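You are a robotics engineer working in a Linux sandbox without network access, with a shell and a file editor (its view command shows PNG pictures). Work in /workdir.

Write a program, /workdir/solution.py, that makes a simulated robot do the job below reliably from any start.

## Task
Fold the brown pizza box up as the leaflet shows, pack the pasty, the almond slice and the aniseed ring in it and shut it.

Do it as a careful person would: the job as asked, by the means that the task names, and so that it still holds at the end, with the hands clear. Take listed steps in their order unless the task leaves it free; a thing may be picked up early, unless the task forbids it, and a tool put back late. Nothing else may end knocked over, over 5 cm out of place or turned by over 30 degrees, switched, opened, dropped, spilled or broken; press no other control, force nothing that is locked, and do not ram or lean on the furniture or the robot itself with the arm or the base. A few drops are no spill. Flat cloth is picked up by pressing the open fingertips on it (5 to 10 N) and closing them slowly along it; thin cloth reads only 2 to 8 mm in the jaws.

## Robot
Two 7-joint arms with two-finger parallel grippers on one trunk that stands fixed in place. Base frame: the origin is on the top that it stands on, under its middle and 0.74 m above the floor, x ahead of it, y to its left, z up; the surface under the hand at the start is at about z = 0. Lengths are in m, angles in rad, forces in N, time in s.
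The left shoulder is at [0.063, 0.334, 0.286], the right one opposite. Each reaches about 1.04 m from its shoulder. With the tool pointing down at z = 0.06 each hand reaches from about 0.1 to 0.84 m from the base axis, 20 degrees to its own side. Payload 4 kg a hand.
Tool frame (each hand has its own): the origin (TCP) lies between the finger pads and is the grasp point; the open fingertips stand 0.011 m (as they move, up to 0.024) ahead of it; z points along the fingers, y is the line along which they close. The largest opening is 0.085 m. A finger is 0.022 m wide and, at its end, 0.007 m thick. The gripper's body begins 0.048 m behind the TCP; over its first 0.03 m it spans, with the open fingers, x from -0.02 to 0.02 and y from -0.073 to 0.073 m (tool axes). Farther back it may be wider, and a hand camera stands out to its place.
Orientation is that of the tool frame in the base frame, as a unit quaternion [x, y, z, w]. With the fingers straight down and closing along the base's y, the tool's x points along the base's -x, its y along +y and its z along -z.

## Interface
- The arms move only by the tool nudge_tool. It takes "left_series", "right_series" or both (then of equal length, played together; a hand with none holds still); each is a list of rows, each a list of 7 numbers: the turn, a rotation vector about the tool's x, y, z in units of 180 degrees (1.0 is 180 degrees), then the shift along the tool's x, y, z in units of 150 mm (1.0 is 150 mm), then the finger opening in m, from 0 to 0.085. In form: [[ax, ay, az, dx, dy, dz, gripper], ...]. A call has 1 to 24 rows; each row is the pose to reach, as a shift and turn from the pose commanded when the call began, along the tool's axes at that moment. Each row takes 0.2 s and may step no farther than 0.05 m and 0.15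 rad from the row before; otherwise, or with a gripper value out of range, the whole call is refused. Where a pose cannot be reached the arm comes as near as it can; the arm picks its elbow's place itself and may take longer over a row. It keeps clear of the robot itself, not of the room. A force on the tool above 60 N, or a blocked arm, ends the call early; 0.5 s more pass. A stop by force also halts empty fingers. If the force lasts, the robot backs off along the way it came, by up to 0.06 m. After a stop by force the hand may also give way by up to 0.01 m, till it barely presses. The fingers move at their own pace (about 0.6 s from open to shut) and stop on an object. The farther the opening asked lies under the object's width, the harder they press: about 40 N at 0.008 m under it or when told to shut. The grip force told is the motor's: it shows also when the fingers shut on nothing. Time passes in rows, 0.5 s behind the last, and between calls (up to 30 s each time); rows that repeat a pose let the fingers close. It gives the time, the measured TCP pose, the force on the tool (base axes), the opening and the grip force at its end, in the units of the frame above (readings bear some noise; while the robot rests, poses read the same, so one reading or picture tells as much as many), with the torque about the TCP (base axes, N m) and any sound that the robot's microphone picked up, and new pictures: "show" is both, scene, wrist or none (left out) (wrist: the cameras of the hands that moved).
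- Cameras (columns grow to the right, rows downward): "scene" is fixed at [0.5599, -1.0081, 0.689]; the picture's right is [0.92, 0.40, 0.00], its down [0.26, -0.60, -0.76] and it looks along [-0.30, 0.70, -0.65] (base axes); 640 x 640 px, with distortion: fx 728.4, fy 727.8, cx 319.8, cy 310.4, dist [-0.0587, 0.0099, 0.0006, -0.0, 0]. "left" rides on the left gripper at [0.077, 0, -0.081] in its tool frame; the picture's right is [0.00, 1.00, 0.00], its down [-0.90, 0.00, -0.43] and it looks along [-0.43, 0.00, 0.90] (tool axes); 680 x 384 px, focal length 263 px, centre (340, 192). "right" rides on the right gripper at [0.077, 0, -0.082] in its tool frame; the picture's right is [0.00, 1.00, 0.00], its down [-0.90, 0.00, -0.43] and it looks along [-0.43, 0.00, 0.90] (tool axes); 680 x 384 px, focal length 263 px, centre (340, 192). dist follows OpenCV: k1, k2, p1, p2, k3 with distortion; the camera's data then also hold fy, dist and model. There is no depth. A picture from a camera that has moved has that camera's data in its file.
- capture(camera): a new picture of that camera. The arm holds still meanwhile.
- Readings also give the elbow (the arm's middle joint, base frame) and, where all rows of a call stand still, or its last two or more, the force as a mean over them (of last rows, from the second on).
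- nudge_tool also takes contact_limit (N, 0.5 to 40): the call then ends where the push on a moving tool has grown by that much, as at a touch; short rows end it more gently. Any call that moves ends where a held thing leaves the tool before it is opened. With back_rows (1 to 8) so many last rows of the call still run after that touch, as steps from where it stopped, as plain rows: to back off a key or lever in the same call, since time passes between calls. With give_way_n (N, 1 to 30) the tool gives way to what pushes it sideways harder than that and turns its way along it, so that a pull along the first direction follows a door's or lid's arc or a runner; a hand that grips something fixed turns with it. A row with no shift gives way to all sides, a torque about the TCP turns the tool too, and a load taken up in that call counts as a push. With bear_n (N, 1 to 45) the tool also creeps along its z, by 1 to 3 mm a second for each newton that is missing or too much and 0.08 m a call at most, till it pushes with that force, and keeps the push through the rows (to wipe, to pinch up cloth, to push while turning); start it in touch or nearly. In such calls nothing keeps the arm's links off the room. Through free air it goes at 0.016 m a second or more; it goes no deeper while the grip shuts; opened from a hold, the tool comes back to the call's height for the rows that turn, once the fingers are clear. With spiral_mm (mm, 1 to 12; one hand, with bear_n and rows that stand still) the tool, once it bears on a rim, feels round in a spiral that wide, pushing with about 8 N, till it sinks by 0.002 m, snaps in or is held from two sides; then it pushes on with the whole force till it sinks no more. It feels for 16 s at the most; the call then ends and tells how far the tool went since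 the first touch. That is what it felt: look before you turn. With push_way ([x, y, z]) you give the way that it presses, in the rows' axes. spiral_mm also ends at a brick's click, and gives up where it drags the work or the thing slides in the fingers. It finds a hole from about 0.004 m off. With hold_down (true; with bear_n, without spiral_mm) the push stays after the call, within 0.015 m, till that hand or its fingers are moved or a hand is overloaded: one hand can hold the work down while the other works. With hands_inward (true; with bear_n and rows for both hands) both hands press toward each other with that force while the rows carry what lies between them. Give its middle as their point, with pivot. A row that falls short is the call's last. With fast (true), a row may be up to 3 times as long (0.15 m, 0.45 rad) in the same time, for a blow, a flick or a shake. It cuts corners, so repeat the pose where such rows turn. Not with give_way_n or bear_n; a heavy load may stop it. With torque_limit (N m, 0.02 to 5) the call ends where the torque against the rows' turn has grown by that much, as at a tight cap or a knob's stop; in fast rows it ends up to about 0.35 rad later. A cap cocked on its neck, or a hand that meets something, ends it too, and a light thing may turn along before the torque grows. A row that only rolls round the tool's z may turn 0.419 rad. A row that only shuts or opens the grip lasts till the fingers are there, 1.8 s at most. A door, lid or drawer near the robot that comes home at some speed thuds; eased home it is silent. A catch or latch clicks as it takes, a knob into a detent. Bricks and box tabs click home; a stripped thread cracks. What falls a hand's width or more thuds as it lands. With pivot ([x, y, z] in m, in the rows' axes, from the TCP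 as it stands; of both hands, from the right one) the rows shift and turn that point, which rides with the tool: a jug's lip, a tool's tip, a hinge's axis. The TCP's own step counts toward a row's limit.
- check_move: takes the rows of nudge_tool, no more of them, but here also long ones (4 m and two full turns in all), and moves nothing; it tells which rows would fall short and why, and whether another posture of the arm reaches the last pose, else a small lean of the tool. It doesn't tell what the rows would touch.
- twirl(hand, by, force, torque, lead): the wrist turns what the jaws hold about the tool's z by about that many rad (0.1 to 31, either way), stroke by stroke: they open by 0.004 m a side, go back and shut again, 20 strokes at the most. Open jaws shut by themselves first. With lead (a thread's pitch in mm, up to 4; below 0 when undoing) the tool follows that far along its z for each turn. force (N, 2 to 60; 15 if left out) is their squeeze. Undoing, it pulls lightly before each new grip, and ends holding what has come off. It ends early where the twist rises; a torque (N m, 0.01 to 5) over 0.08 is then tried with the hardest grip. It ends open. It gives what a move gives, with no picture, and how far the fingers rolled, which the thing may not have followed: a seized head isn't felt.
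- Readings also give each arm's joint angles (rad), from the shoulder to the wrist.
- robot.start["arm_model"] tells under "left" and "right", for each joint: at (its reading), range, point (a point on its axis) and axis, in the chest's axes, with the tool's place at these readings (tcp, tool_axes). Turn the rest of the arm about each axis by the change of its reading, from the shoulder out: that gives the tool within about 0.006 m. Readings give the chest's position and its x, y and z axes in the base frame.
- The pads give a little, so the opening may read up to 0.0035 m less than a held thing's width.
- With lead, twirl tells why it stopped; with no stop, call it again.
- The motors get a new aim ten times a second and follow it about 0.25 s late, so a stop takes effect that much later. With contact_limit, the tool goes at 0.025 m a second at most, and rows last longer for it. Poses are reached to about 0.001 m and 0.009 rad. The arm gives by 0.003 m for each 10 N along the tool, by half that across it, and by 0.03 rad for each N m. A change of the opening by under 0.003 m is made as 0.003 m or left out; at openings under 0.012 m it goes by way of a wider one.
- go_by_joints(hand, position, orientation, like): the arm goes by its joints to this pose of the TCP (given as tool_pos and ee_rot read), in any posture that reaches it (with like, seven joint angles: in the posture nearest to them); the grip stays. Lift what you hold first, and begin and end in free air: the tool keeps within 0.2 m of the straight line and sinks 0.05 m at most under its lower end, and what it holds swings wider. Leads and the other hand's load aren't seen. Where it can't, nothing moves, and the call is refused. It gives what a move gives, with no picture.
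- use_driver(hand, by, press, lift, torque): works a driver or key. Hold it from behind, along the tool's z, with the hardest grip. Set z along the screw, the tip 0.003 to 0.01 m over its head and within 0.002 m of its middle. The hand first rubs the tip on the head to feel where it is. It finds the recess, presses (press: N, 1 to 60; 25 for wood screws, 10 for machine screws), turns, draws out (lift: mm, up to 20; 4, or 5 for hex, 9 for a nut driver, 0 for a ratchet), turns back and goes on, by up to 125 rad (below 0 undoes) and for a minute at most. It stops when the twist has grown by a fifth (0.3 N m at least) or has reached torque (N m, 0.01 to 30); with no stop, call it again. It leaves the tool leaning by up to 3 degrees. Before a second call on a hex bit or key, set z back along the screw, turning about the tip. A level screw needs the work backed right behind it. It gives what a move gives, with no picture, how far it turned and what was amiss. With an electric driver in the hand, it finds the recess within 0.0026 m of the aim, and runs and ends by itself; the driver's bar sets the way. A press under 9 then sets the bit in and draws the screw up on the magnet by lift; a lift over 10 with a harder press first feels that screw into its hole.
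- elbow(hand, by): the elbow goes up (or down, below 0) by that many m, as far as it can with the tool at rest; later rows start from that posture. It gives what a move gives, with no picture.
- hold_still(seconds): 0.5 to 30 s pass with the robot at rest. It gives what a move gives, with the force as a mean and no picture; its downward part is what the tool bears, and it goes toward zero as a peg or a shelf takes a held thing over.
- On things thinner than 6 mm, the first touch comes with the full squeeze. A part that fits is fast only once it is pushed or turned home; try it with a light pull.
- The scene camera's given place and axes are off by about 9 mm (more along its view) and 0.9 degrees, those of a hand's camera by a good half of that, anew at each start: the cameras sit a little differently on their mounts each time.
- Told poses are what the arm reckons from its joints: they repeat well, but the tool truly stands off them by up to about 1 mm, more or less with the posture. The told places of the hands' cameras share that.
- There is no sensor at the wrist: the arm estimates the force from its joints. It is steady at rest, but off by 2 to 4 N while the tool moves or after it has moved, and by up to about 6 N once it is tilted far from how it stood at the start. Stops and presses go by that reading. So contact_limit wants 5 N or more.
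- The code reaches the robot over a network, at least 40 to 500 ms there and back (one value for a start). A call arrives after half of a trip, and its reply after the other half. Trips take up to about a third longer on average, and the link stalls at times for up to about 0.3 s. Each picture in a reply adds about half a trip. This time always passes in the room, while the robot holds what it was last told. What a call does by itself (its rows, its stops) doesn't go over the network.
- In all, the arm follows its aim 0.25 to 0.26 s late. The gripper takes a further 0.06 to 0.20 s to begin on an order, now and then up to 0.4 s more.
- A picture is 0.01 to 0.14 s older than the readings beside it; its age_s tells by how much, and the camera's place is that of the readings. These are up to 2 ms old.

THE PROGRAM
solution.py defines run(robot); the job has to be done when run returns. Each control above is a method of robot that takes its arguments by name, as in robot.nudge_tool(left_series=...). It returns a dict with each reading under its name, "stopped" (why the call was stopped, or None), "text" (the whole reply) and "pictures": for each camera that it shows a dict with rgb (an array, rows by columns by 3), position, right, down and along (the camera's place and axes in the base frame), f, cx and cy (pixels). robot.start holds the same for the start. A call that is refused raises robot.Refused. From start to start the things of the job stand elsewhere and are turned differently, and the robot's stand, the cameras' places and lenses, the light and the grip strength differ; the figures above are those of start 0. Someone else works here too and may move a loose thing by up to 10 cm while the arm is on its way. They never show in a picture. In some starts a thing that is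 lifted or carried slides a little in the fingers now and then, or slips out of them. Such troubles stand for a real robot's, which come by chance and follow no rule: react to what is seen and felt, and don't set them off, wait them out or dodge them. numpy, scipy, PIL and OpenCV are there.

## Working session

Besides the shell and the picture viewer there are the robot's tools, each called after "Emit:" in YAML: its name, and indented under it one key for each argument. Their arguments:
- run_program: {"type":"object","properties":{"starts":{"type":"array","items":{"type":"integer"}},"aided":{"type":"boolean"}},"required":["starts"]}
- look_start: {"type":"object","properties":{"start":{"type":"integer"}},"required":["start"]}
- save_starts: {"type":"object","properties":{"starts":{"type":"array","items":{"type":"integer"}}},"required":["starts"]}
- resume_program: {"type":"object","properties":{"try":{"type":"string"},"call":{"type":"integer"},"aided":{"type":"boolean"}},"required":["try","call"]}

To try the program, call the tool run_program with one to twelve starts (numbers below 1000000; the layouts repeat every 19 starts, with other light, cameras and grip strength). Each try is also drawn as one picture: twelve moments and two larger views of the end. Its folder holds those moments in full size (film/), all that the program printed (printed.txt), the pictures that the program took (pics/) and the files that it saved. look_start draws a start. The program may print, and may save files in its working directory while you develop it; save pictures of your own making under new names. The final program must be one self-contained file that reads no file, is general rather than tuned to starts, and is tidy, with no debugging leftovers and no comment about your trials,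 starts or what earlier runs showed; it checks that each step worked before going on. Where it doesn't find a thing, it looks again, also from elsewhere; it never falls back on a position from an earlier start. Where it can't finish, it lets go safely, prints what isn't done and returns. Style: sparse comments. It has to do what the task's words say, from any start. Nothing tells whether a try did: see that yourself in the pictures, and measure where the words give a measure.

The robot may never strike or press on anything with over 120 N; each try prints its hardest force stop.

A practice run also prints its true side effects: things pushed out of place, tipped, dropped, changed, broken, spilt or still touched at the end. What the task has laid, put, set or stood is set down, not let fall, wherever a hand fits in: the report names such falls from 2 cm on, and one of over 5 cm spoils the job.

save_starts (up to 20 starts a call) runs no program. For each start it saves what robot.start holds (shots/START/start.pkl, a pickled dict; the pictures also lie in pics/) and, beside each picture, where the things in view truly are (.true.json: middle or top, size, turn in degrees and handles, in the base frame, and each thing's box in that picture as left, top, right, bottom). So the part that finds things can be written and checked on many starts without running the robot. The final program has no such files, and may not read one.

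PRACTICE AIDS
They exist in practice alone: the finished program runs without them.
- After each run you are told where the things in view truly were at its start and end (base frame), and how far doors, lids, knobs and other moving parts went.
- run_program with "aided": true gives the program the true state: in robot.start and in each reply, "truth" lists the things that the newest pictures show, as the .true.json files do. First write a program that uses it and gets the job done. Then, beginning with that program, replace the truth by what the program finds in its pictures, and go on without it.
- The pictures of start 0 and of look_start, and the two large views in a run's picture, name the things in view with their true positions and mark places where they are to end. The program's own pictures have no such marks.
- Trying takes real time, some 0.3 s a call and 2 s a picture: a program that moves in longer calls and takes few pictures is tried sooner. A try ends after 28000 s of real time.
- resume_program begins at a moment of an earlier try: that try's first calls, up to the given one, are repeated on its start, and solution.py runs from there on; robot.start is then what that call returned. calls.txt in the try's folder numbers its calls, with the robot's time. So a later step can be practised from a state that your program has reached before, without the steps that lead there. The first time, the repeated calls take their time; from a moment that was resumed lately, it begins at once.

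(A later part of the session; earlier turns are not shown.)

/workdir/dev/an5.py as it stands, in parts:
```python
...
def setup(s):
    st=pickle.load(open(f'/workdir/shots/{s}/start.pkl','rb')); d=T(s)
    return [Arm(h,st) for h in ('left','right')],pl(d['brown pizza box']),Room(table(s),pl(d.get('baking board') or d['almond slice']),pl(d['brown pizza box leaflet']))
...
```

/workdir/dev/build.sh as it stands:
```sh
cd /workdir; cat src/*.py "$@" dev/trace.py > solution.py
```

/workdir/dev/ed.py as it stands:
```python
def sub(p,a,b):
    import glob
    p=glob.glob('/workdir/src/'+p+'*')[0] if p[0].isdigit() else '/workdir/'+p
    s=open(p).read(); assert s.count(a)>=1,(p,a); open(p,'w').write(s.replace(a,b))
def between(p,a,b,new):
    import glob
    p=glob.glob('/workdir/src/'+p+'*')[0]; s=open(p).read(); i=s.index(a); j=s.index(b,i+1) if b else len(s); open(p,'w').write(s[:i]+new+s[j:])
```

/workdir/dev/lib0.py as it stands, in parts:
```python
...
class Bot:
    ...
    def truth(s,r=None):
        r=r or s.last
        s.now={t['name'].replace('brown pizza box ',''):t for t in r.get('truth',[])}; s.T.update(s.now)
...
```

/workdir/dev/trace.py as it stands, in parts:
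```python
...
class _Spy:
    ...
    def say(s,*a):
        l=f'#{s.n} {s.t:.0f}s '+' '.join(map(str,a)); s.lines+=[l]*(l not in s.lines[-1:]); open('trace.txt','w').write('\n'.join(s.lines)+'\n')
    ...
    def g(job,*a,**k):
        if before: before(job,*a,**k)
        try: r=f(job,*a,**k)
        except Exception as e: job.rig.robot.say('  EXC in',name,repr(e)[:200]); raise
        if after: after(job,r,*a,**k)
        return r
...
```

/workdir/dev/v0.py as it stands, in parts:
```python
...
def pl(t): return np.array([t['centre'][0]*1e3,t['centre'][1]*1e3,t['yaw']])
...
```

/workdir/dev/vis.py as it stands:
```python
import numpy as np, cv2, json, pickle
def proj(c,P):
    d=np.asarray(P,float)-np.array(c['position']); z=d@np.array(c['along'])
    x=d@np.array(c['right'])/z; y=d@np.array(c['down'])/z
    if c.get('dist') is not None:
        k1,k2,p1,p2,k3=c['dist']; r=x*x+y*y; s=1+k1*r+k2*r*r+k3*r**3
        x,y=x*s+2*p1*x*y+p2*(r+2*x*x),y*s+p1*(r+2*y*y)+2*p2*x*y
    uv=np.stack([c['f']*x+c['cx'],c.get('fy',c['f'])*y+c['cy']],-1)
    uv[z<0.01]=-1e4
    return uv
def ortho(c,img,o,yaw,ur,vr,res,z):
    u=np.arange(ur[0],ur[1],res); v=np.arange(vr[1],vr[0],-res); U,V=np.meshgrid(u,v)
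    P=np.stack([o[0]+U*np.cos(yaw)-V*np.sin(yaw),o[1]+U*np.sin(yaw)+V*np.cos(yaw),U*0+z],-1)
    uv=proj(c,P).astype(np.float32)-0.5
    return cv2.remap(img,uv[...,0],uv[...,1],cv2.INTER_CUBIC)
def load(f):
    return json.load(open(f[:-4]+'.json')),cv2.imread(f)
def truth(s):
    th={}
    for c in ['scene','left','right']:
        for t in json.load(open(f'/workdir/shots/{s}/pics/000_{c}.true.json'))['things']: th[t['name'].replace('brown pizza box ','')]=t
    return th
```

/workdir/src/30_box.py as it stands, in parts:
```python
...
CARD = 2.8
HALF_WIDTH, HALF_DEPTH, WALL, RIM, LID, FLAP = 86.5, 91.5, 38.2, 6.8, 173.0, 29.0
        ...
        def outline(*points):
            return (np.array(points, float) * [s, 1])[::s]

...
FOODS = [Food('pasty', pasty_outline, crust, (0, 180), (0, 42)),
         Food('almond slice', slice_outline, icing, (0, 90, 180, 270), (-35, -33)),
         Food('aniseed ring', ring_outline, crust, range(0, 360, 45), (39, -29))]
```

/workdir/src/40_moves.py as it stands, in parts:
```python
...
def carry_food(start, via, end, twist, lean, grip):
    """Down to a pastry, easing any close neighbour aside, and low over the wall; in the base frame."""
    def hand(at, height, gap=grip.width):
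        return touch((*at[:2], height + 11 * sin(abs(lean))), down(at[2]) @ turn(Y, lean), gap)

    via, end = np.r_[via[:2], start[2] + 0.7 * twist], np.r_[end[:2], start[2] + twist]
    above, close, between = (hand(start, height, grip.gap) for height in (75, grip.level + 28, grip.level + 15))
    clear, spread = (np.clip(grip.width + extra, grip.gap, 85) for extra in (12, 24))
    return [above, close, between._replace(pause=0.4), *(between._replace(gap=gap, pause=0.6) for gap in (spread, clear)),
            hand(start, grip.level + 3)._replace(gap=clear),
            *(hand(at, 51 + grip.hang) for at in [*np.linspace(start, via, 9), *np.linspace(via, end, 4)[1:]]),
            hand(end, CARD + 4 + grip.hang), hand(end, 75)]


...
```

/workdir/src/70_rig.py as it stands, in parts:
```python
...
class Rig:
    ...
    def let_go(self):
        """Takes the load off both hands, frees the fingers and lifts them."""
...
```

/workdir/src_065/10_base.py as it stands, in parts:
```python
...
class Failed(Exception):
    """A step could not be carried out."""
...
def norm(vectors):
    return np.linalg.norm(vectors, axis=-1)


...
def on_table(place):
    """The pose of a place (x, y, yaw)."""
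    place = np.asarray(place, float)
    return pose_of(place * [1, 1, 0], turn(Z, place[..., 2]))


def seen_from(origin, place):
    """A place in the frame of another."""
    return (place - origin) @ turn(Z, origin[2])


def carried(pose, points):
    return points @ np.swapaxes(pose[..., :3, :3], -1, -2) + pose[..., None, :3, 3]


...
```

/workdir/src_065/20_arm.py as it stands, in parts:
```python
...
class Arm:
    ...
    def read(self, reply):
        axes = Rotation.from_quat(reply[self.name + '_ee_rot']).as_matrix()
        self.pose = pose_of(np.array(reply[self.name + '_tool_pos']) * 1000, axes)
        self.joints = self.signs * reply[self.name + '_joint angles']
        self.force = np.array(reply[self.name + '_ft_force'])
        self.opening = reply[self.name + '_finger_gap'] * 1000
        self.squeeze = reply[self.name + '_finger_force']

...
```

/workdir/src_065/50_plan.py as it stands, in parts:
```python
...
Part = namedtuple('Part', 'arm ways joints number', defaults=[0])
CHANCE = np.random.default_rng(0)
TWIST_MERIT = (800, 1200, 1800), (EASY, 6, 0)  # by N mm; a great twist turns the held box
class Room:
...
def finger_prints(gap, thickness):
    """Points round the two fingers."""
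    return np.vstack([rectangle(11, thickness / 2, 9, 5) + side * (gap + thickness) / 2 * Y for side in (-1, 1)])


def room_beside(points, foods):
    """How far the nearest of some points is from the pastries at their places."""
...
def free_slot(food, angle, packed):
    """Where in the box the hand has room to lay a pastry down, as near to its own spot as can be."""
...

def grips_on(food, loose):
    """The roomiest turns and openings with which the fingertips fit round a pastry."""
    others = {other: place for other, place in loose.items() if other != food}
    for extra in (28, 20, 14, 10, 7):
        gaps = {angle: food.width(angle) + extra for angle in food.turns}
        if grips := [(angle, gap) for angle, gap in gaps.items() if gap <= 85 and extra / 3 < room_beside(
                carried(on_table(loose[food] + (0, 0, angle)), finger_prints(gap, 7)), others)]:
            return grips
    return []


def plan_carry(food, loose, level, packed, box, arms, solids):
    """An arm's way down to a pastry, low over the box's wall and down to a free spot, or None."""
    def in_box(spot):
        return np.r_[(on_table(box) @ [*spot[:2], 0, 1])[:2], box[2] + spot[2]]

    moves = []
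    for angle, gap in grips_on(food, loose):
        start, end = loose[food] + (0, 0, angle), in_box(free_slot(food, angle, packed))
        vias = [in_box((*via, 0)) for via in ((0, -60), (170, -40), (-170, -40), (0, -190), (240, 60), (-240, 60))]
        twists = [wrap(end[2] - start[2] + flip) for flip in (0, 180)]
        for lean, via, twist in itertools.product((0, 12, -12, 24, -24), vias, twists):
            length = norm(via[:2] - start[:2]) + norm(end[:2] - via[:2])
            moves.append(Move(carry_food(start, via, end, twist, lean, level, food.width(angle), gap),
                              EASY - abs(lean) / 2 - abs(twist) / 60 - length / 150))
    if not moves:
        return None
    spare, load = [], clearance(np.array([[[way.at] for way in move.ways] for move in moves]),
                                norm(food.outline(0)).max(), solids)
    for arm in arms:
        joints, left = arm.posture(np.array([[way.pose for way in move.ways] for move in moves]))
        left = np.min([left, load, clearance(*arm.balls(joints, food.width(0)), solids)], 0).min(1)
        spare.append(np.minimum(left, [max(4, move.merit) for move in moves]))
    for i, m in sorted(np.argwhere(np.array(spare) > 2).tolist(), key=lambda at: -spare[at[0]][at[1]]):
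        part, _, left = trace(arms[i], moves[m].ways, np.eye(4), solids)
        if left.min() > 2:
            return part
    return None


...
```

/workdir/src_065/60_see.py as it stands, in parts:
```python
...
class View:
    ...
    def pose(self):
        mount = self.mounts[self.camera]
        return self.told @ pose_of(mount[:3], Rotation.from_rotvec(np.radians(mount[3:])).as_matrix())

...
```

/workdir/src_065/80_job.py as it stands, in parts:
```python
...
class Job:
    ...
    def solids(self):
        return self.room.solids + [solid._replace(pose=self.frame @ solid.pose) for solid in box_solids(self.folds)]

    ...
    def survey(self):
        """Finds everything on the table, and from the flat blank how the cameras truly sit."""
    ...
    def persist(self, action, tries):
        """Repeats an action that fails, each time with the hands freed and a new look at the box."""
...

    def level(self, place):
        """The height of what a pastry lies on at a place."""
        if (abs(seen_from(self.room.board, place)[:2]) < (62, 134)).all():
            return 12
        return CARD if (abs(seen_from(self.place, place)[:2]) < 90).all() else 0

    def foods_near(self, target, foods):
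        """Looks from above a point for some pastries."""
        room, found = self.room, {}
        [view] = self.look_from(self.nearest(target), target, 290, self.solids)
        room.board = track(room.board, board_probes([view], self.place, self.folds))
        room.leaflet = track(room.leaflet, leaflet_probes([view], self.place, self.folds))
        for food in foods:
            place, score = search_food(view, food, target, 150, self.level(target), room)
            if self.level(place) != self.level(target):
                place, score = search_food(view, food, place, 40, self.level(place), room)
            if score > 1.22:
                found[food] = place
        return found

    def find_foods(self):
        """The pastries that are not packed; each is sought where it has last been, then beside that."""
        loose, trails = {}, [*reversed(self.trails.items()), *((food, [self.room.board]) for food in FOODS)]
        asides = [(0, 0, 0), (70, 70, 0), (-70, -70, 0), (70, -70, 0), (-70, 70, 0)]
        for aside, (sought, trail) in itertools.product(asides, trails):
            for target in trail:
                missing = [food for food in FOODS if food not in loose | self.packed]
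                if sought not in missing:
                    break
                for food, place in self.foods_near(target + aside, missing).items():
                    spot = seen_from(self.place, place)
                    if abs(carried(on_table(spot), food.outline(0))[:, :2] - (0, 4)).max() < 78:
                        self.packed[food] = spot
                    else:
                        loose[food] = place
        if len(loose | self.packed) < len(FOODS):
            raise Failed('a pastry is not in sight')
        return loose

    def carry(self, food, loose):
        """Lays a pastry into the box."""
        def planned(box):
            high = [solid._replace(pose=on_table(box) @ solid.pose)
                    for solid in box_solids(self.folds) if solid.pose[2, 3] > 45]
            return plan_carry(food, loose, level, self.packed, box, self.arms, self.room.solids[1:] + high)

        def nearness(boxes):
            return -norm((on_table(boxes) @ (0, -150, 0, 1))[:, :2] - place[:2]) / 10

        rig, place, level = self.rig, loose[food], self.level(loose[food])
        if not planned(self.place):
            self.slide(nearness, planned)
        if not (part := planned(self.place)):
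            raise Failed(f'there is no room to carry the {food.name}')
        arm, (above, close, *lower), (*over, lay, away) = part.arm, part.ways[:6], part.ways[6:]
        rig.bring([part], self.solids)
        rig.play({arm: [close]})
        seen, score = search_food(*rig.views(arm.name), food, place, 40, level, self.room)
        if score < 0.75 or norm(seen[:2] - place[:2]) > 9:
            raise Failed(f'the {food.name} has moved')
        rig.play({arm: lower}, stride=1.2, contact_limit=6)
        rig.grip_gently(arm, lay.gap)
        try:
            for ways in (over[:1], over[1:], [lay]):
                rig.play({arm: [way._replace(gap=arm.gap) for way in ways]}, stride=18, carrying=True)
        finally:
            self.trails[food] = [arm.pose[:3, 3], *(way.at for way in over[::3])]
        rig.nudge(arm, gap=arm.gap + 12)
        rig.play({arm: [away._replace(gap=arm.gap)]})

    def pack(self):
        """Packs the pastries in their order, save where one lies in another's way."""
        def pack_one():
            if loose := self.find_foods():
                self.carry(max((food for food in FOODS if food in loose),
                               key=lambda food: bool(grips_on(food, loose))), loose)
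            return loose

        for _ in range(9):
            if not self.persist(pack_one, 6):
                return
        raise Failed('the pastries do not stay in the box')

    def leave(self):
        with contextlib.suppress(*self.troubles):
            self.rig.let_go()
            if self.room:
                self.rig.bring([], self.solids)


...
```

```bash
cd /workdir && cat dev/trace.py | head -120; cat dev/dry.py
```

```text
# ======== development tracing (not part of the final program)
import pickle as _pk, traceback as _tb
np.set_printoptions(precision=1, suppress=True, linewidth=220)
_SH={'inner wall':'iw','rim':'wt','front wall':'fw','right front ear':'rfe','left front ear':'lfe','right back ear':'rbe','left back ear':'lbe','right side':'rs','left side':'ls','back wall':'bw','lid':'lid','flap':'flap','right wing':'rw','left wing':'lw','right tab':'rt','left tab':'lt'}
_TN={'wall top':'rim','lid flap':'flap','right lid wing':'right wing','left lid wing':'left wing'}
class _Spy:
    def __init__(s, robot):
        s.r=robot; s.start=robot.start; s.Refused=robot.Refused; s.log=[]; s.n=0; s.t=0; s.truth={}; s.lines=[]; s.snaps=[]; s.pics=0
    def __getattr__(s, name):
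        def call(**kw):
            s.n+=1
            try: r=getattr(s.r,name)(**kw)
            except s.Refused as e: s.say('REFUSED',name,e); raise
            s.t=r.get('t',s.t); s.pics+=name=='capture'
            tr={_TN.get(n:=t['name'].replace('brown pizza box ',''),n):t|{'n':s.n} for t in r.get('truth',[])}; s.truth.update(tr)
            s.log.append({k:v for k,v in r.items() if k not in('pictures','truth')}|{'call':name,'kw':kw,'n':s.n,'truth':tr})
            ex=[l for l in r['text'].split('\n') if any(k in l for k in ('stopped','reach','heard'))]
            if ex: s.say('  !',*[l[:150] for l in ex])
            return r
        return call
    def say(s,*a):
        l=f'#{s.n} {s.t:.0f}s '+' '.join(map(str,a)); s.lines+=[l]*(l not in s.lines[-1:]); open('trace.txt','w').write('\n'.join(s.lines)+'\n')
    def true_place(s):
        P={'right side':(86.5,0),'left side':(-86.5,0),'front wall':(0,-91.5),'back wall':(0,91.5)}; fresh={n:t for n,t in s.truth.items() if t['n']>s.n-4}
        A=[complex(*v) for n,v in P.items() if n in fresh]; Q=[complex(*fresh[n]['pivot'][:2])*1e3 for n in P if n in fresh]
        if len(A)<2: return None,fresh
        A=np.array(A);Q=np.array(Q); a=np.angle(np.sum((Q-Q.mean())*np.conj(A-A.mean()))); o=Q.mean()-A.mean()*np.exp(1j*a)
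        return np.array([o.real,o.imag,np.degrees(a)]),fresh
def _state(job,names=()):
    s=job.rig.robot; p,fresh=s.true_place()
    return f"{job.place} err{wrap(job.place-p) if p is not None else ''} "+' '.join(f"{_SH[n]}={a:.0f}"+(f"({fresh[n]['now']:.0f})" if n in fresh and abs(fresh[n]['now']-a)>1.5 else '') for n,a in job.folds.items() if n in names or n in fresh and abs(fresh[n]['now']-a)>7)
def _wrap(name,before=None,after=None):
    f=getattr(Job,name)
    def g(job,*a,**k):
        if before: before(job,*a,**k)
        try: r=f(job,*a,**k)
        except Exception as e: job.rig.robot.say('  EXC in',name,repr(e)[:200]); raise
        if after: after(job,r,*a,**k)
        return r
    setattr(Job,name,g)
def _snap(job,tag,**more):
    s=job.rig.robot
    s.snaps.append(dict(tag=tag,n=s.n,pics=s.pics,place=job.place.tolist(),folds={k:float(v) for k,v in job.folds.items()},mounts={k:v.tolist() for k,v in job.rig.mounts.items()},room=[job.room.table.tolist(),job.room.board.tolist(),job.room.leaflet.tolist()],clicks=job.rig.clicks,true=s.true_place(),**more))
    _pk.dump((s.log,s.snaps),open('log.pkl','wb'))
def _way(p): w=p.ways[len(p.ways)//2]; z=w.pose[:3,2]; return f"{p.arm.name[0]}:at{p.ways[0].at[:2].round()} tilt{np.degrees(np.arccos(-z[2])):.0f}@{np.degrees(np.arctan2(-z[1],-z[0])):.0f} cam{np.degrees(np.arctan2(w.pose[1,0],w.pose[0,0])):.0f}"
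_wrap('survey',after=lambda j,r:(j.rig.robot.say('SURVEY',_state(j),'board',j.room.board,'leaflet',j.room.leaflet,*j.rig.mounts.values()),_snap(j,'survey')))
_wrap('choose',before=lambda j,g:_snap(j,'choose',left=[[m(j.folds).name for m in x] for x in g]))
_wrap('attempt',before=lambda j,m,parts:j.rig.robot.say('STEP',m(j.folds).name,*map(_way,parts)),after=None)
_wrap('meets',after=lambda j,r,st:j.rig.robot.say('   ',r,_state(j,sum(st.wanted,()))))
_wrap('confirm');_wrap('carry')
_wrap('slide',before=lambda j,*a:j.rig.robot.say('SLIDE'),after=lambda j,r,*a:j.rig.robot.say('   ',_state(j)))
_wrap('measure',before=lambda j,v,names=(),g=():_snap(j,'measure',views=len(v),names=list(names),guesses=list(g)),after=lambda j,r,v,names=(),g=():(_snap(j,'measured'),not names and j.folds['lid']+j.folds['back wall']>40 and j.rig.robot.say('    pre',_state(j,('back wall','lid','right wing','left wing')))))
_wrap('look_from',before=lambda j,arm,t,h,*a:j.room and any(j.folds.values()) and j.rig.robot.say('  look',arm.name,h))
_sf=search_food
def search_food(v,food,*a):
    R=r,sc=_sf(v,food,*a); t=_SPY[0].truth.get(food.name)
    _SPY[0].lines[-1]+=f" {food.name[:3]}{sc:.2f}"+('' if sc<1 else f"e{r[:2]-np.array(t['centre'][:2])*1e3}" if t else f'{r.round()}')
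    return R
_wrap('pack',before=lambda j:(_snap(j,'pack'),j.rig.robot.say('PACK')))
_SPY=[]
_tk=track
def track(p,P):
    r=_tk(p,P)
    if norm(r-p)>12: _SPY[0].say('  TRACKED',p,r,[(t['centre'],t['yaw']) for k,t in _SPY[0].truth.items() if k in('leaflet','baking board')])
    return r
_gg=Rig.grip_gently
def _g(r,arm,w): _gg(r,arm,w); r.robot.say(f'   grip {arm.gap:.1f} {arm.squeeze}')
Rig.grip_gently=_g
_vw=Rig.views
def _v(r,*c):
    V=_vw(r,*c)
    for v,l in zip(V,r.robot.log[-len(V):]): l['told']=v.told
    return V
Rig.views=_v
_ft=Rig.play
def _p(r,tracks,frame=np.eye(4),**k):
    _ft(r,tracks,frame,**k)
    for arm,w in tracks.items():
        if w[-1].check=='grip': r.robot.lines[-1]+=f' g{arm.opening:.1f}'
        elif w[-1].check=='free': r.robot.lines[-1]+=f' f{norm(arm.force):.0f}'
        elif w[-1].check:
            way=moved(w[-1],frame); al=way.force/norm(way.force); r.robot.lines[-1]+=f" [{((arm.pose@np.linalg.inv(way.pose)@[*way.at,1])[:3]-way.at)@al:.1f} {-arm.force@al:.0f}N]"
Rig.play=_p
_nt=Rig.note
def _n(r,reply):
    _nt(r,reply); r.robot.log[-1]['aims']={a.name:(a.aim,a.gap) for a in r.arms}; return reply
Rig.note=_n
_run=run
def run(robot):
    spy=_Spy(robot); _SPY.append(spy)
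    try: _run(spy)
    except Exception: spy.say(_tb.format_exc()[-700:])
    _pk.dump((spy.log,spy.snaps),open('log.pkl','wb'))
exec(open('/workdir/dev/an5.py').read().split("if __name__")[0])
class Rb:
    class Refused(Exception): pass
def dry(s,run=None):
    r=Rb(); r.start=pickle.load(open(f'/workdir/shots/{s}/start.pkl','rb')); job=Job(r); _,job.place,job.room=setup(s); rig=job.rig; out=[f'{s} {job.place}']
    R=sorted(glob.glob(f'/workdir/rooms/{s}.pkl'))
    if R: job.room=Room(pickle.load(open(R[0],'rb')),job.room.board,job.room.leaflet)
    def setj(a,j): a.joints=j; a.pose=a.aim=a.links(j)[2]
    for a in job.arms: setj(a,a.rests[0])
    def play(tracks,frame=np.eye(4),**k):
        for a,ways in tracks.items(): setj(a,a.follow(a.joints,[frame@w.pose for w in ways])[-1]); a.gap=a.opening=ways[-1].gap
    rig.play=play; rig.swing=setj; rig.views=lambda *a:[]; rig.feel_through=lambda a,w,f:play({a:w},f); job.measure=lambda *a:None; rig.grip_gently=lambda *a:None
    at,sl=job.attempt,job.slide
    def attempt(make,parts):
        st=make(job.folds); rig.clicks=max(rig.clicks,st.clicks); job.meets=lambda s:True; at(make,parts); out.append(''.join(w[0] for w in st.name.split()[-3:])+parts[0].arm.name[0].upper()+(str(LEAST[0]) if LEAST[0]<13 else '')); return True
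    job.confirm=lambda a:None
    def slide(*p):
        job.measure=lambda *a:out.append(f'->{job.place}'); sl(*p); job.measure=lambda *a:None
    job.attempt,job.slide=attempt,slide; t0=time.time(); d=T(s)
    try:
        job.fold(FOLDING)
        for food in FOODS:
            p=pl(d[food.name]); globals()['search_food']=lambda *a:(p,2); job.carry(food,{f:pl(d[f.name]) for f in FOODS if f not in job.packed}); job.packed[food]=np.r_[food.slot,0]; out.append(food.name[:3])
        job.fold(SHUTTING)
    except Failed as e: out.append('FAIL '+str(e))
    print(*out,f'{time.time()-t0:.0f}s',flush=True); return job
LEAST=[0]; _ps=plan_step
def plan_step(*a): LEAST[0]=a[-1]; return _ps(*a)
if __name__=='__main__':
    for s in map(int,sys.argv[1:]): dry(s)
```

```bash
cd /workdir && python - <<'E'
exec(open('/workdir/dev/ed.py').read())
sub('40','''    return [above, close, between._replace(pause=0.4), *(between._replace(gap=gap, pause=0.6) for gap in (spread, clear)),
''','''    return [above, close, *(between._replace(gap=gap, pause=0.6) for gap in (grip.gap, spread, clear)),
''')
sub('30','range(0, 360, 45), (39, -29)','range(0, 360, 30), (39, -29)')
sub('50',"""CHANCE = np""","""Grip = namedtuple('Grip', 'angle width gap level hang')
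CHANCE = np""")
between('50','def grips_on','def plan_carry','''def ground(points, board, box, wall=CARD):
    """The height of the board, the box's floor, its wall or the table at some points."""
    on_board = (abs(seen_from(board, points)[..., :2]) < (62, 134)).all(-1)
    outward = abs(seen_from(box, points)[..., :2]).max(-1)
    return np.select([on_board, outward < 82, outward < 92], [12, CARD, wall])


def grips_on(food, loose, board, box):
    """The roomiest and lowest grips with which the fingertips fit round a pastry."""
    others = {other: place for other, place in loose.items() if other != food}
    base, grips = ground(loose[food], board, box), {-np.inf: []}
    for angle, extra in itertools.product(food.turns, (28, 20, 14, 10, 7)):
        width, frame = food.width(angle), on_table(loose[food] + (0, 0, angle))
        prints = np.array([carried(frame, finger_prints(width + more, 7)) for more in (extra, 12, 0)])
        levels = np.maximum(base, ground(prints, board, box, WALL))
        if width + extra <= 85 and levels.max() < WALL and room_beside(prints[0], others) > extra / 3:
            grip = Grip(angle, width, width + extra, levels.max(), levels.max() - base)
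            grips.setdefault(round(extra - grip.level - 4 * levels.mean()), []).append(grip)
    return grips[max(grips)]


''')
sub('50','def plan_carry(food, loose, level, packed, box, arms, solids):','def plan_carry(food, loose, board, packed, box, arms, solids):')
sub('50','''    for angle, gap in grips_on(food, loose):
        start, end = loose[food] + (0, 0, angle), in_box(free_slot(food, angle, packed))
''','''    for grip in grips_on(food, loose, board, box):
        start, end = loose[food] + (0, 0, grip.angle), in_box(free_slot(food, grip.angle, packed))
''')
sub('50','''carry_food(start, via, end, twist, lean, level, food.width(angle), gap),''','''carry_food(start, via, end, twist, lean, grip),''')
between('80','    def level(self, place):','    def foods_near','''    def level(self, place):
        return ground(place, self.room.board, self.place)

''')
sub('80','''food.outline(0))[:, :2] - (0, 4)).max() < 78:
''','''food.outline(0))[:, :2] - (0, 4)).max() < min(87, 77 + self.tries[food]):
''')
sub('80','''                    if abs(carried(on_table(spot), food.outline(0))[:, :2] - (0, 4)).max() < min(87, 77 + self.tries[food]):
''','''                    outward = abs(carried(on_table(spot), food.outline(0))[:, :2] - (0, 4)).max()
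                    if outward < np.interp(self.tries[food], (1, 4), (78, 88)):
''')
sub('80','plan_carry(food, loose, level, self.packed,','plan_carry(food, loose, self.room.board, self.packed,')
sub('80','''        rig, place, level = self.rig, loose[food], self.level(loose[food])
''','''        rig, place = self.rig, loose[food]
        self.tries[food] += 1
''')
sub('80','''food, place, 40, level, self.room)
        if score < 0.75 or norm(seen[:2] - place[:2]) > 9:
''','''food, place, 40, self.level(place), self.room)
        if score < 0.75 or any(abs((seen - place)[:2] @ arm.pose[:2, :2]) > (14, 9)):
''')
sub('80','''stride=18, carrying=True)
        finally:''','''stride=18, carrying=True)
                if arm.squeeze < 0.5:
                    raise Failed(f'the {food.name} is not in the fingers')
        finally:''')
sub('80','''                self.carry(max((food for food in FOODS if food in loose),
                               key=lambda food: bool(grips_on(food, loose))), loose)
''','''                self.carry(min((food for food in FOODS if food in loose), key=lambda food: (
                    self.tries[food] // 2, not grips_on(food, loose, self.room.board, self.place))), loose)
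''')
sub('80','self.persist(pack_one, 6)','self.persist(pack_one, 10)')
E
awk 'length>120' src/*.py; sed -i 's/rig.grip_gently=lambda \*a:None/rig.grip_gently=lambda a,w:setattr(a,"squeeze",3)/' dev/dry.py; sed -n '/def carry(self/,/def leave/p' src/80_job.py; sed -n 137,222p src/50_plan.py
```

```text
    def carry(self, food, loose):
        """Lays a pastry into the box."""
        def planned(box):
            high = [solid._replace(pose=on_table(box) @ solid.pose)
                    for solid in box_solids(self.folds) if solid.pose[2, 3] > 45]
            return plan_carry(food, loose, self.room.board, self.packed, box, self.arms, self.room.solids[1:] + high)

        def nearness(boxes):
            return -norm((on_table(boxes) @ (0, -150, 0, 1))[:, :2] - place[:2]) / 10

        rig, place = self.rig, loose[food]
        self.tries[food] += 1
        if not planned(self.place):
            self.slide(nearness, planned)
        if not (part := planned(self.place)):
            raise Failed(f'there is no room to carry the {food.name}')
        arm, (above, close, *lower), (*over, lay, away) = part.arm, part.ways[:6], part.ways[6:]
        rig.bring([part], self.solids)
        rig.play({arm: [close]})
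        seen, score = search_food(*rig.views(arm.name), food, place, 40, self.level(place), self.room)
        if score < 0.75 or any(abs((seen - place)[:2] @ arm.pose[:2, :2]) > (14, 9)):
            raise Failed(f'the {food.name} has moved')
        rig.play({arm: lower}, stride=1.2, contact_limit=6)
        rig.grip_gently(arm, lay.gap)
        try:
            for ways in (over[:1], over[1:], [lay]):
                rig.play({arm: [way._replace(gap=arm.gap) for way in ways]}, stride=18, carrying=True)
                if arm.squeeze < 0.5:
                    raise Failed(f'the {food.name} is not in the fingers')
        finally:
            self.trails[food] = [arm.pose[:3, 3], *(way.at for way in over[::3])]
        rig.nudge(arm, gap=arm.gap + 12)
        rig.play({arm: [away._replace(gap=arm.gap)]})

    def pack(self):
        """Packs the pastries in their order, save where one lies in another's way."""
        def pack_one():
            if loose := self.find_foods():
                self.carry(min((food for food in FOODS if food in loose), key=lambda food: (
                    self.tries[food] // 2, not grips_on(food, loose, self.room.board, self.place))), loose)
            return loose

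        for _ in range(9):
            if not self.persist(pack_one, 10):
                return
        raise Failed('the pastries do not stay in the box')

    def leave(self):

def slides_from(place, folds, room):
    """A grid of places, the cost of sliding the box to each, and each one's forerunner."""
    grid = grid_around(place, (420, 750, 96), (15, 15, 6))
    places = grid.reshape(-1, 3)
    start, points = len(places) // 2, box_edges(folds)
    spare = room.inside(places) - 90
    for some in np.array_split(np.union1d(np.flatnonzero(spare > 0), start), 20):
        spare[some] = np.minimum(spare[some], room.around(points, on_table(places[some]), 5))
    free = spare >= min(3, spare[start])
    toll = 1 + np.maximum(12 - spare, 0) / 2
    number = np.pad(np.where(free, np.arange(len(places)), -1).reshape(grid.shape[:3]), 1, constant_values=-1)
    links = np.hstack([[number.ravel(), np.roll(number, shift, (0, 1, 2)).ravel()]
                       for shift in itertools.product((-1, 0, 1), repeat=3) if shift > (0, 0, 0)])
    a, b = links[:, links.min(0) >= 0]
    lengths = norm((places[a] - places[b]) * [1, 1, 2.5]) * (toll[a] + toll[b]) / 2
    cost, before = sparse.csgraph.dijkstra(sparse.csr_matrix((lengths, (a, b)), (len(places),) * 2),
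                                           False, start, True)
    return places, np.where(spare > 5, cost, np.inf), before


def way_to(end, before):
    way = [end]
    while before[way[-1]] >= 0:
        way.append(before[way[-1]])
    return way[::-1]


def plan_hold(places, folds, arms, room):
    """The hold on a wall that takes the box through most of some places, and through how many."""
    walls = [((side * 86, y), 90) for side, name in SIDES.items() for y in (0, 50, -50) if folds[name + ' side'] > 75]
    walls += [((x, -88), 0) for x in (0, 45, -45) if folds['inner wall'] > 75]
    grips = [Move(grip_wall(at, down(side + flip) @ turn(Y, lean)), EASY - abs(lean) / 5)
             for at, side in walls for flip in (0, 180) for lean in (0, 20, -20, 35, -35)]
    raised = [solid for solid in box_solids(folds) if solid.pose[2, 3] > 45]
    frames, options = on_table(places), []
    for arm, grip in itertools.product(arms, grips):
        if all(clearance(*hand_balls(way.pose, way.gap), raised) > 8 for way in grip.ways):
            spare = np.minimum.accumulate(move_room(arm, grip, frames, room))
            options += [(int((spare > 4).sum()), spare[spare > 4][-1], arm, grip)] if spare[1] > 4 else []
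    best = 1, np.inf, None
    for count, spare, arm, grip in sorted(options, key=lambda option: option[:2], reverse=True)[:12]:
        above, grasp = grip.ways
        ways = [moved(above, frames[0]), *(moved(grasp, frame) for frame in frames[:count])]
        part, _, left = trace(arm, ways, np.eye(4), room.solids)
        count = int((np.minimum.accumulate(left) > 2).sum()) - 1
        spare = min(spare, left[:count + 1].min(initial=EASY)) - abs(part.joints[0] - arm.joints).max()
        best = max(best, (count, spare, part), key=lambda option: option[:2])
    return best[2], best[0]


def plan_slide(merit, suits, place, folds, arms, room):
    """The way to a place of great merit that suits and that the hands can take the box to, or None."""
    def can_slide(way):
        part, count = plan_hold(way, folds, arms, room)
        return part and (count == len(way) or can_slide(way[count - 1:]))

    places, cost, before = slides_from(place, folds, room)
    picks = np.argsort(CHANCE.random(len(cost)) * (60 + cost) ** 1.5)[:min(1500, np.isfinite(cost).sum())]
    worth = merit(places[picks]) - cost[picks] / 80
    for end in picks[np.argsort(-worth)[:min(40, np.isfinite(worth).sum())]]:
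        way = places[way_to(end, before)]
        if len(way) > 1 and suits(places[end]) and can_slide(way):
            return way
    return None


def room_ahead(groups, folds, arms, room, least, places):
    """The merit of places, by how many of the next steps have room there and how much."""
    done, tightest = np.zeros(len(places)), np.full(len(places), float(EASY))
    alive = np.arange(len(places))
    for group in groups:
        if not alive.size:
            break
        whole = np.ones(len(alive), bool)
        for make in group:
            step = make(folds)
            folds = step.stages[-1]
            spare = step_room(step, arms, on_table(places[alive]), room).max((0, 1, 2))
            fit = spare >= least
            done[alive[fit]] += 1
            tightest[alive[fit]] = np.minimum(tightest[alive], spare)[fit]
            whole &= fit
        alive = alive[whole]
    return np.where(done > 0, tightest + 4 * done, -np.inf)
```

```bash
cd /workdir && cat > dev/x8.py <<'E'


def run(robot):
    global free_slot, carry_food
    job=Job(robot)
    try:
        job.survey(); job.folds['flap']=0.01
        loose=job.find_foods(); board=job.room.board
        mode=int(abs(job.rig.mounts['scene'][0])*1000)%5
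        food=FOODS[[2,0,1,0,2][mode]]
        side=np.sign(seen_from(board,job.place)[0]); rel=seen_from(board,loose[food])
        if mode==3:
            s=loose[FOODS[1]]; target=np.r_[(on_table(s)@(0,50*np.sign(seen_from(s,loose[food])[1]),0,1))[:2],s[2]]
        else:
            target=np.r_[(on_table(board)@(side*(57.5+[10,22,8,0,18][mode]),rel[1],0,1))[:2],board[2]+[0,90,30,0,0][mode]]
        robot.say('MODE',mode,target)
        fs,cf=free_slot,carry_food
        free_slot=lambda *a:seen_from(job.place,target)
        carry_food=lambda st,via,end,tw,lean,g:cf(st,(st+end)/2,end,tw,lean,g._replace(hang=9.2))
        try: job.carry(food,loose)
        except Failed: job.rig.let_go()
        free_slot,carry_food=fs,cf; job.tries.clear()
        robot.say('PUT',robot.truth[food.name])
        job.pack(); robot.say('DONE',job.packed.values())
    finally: job.leave()
E
cat > /tmp/t1.py <<'E'
exec(open('/workdir/dev/an5.py').read().split("if __name__")[0])
import time
for s in range(19):
    arms,place,room=setup(s); d=T(s); loose={f:pl(d[f.name]) for f in FOODS}; t0=time.time()
    print(s,[(len(g:=grips_on(f,loose,room.board,place)),round(g[0].gap-g[0].width),float(g[0].level),bool(plan_carry(f,loose,room.board,{},place,arms,room.solids[1:]))) for f in FOODS],round(time.time()-t0),flush=True)
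E
OMP_NUM_THREADS=1 timeout 500 python /tmp/t1.py
```

```text
0 [(2, 28, 12.0, True), (2, 28, 12.0, True), (12, 28, 12.0, True)] 3
1 [(2, 28, 12.0, True), (2, 28, 12.0, True), (12, 28, 12.0, True)] 3
2 [(2, 28, 12.0, True), (2, 28, 12.0, True), (12, 28, 12.0, True)] 3
3 [(2, 28, 12.0, True), (2, 28, 12.0, True), (12, 28, 12.0, True)] 3
4 [(2, 28, 12.0, True), (2, 28, 12.0, True), (12, 28, 12.0, True)] 3
5 [(2, 28, 12.0, True), (2, 28, 12.0, True), (12, 28, 12.0, True)] 3
6 [(2, 28, 12.0, True), (2, 28, 12.0, True), (12, 28, 12.0, True)] 3
7 [(2, 28, 12.0, True), (2, 28, 12.0, True), (12, 28, 12.0, True)] 3
8 [(2, 28, 12.0, True), (2, 28, 12.0, True), (12, 28, 12.0, True)] 3
9 [(2, 28, 12.0, True), (2, 28, 12.0, True), (12, 28, 12.0, True)] 3
10 [(2, 28, 12.0, True), (2, 28, 12.0, True), (12, 28, 12.0, True)] 3
11 [(2, 28, 12.0, True), (2, 28, 12.0, True), (12, 28, 12.0, True)] 3
12 [(2, 28, 12.0, True), (2, 28, 12.0, True), (12, 28, 12.0, True)] 3
13 [(2, 28, 12.0, True), (2, 28, 12.0, True), (12, 28, 12.0, True)] 3
14 [(2, 28, 12.0, True), (2, 28, 12.0, True), (12, 28, 12.0, True)] 3
15 [(2, 28, 12.0, True), (2, 28, 12.0, True), (12, 28, 12.0, True)] 3
16 [(2, 28, 12.0, True), (2, 28, 12.0, True), (12, 28, 12.0, True)] 3
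17 [(2, 28, 12.0, False), (2, 28, 12.0, True), (12, 28, 12.0, True)] 3
18 [(2, 28, 12.0, True), (2, 28, 12.0, True), (12, 28, 12.0, True)] 3
```

```bash
cd /workdir && sh dev/build.sh dev/x8.py && python -c "import ast;ast.parse(open('solution.py').read())"
```

```text
(no output)
```

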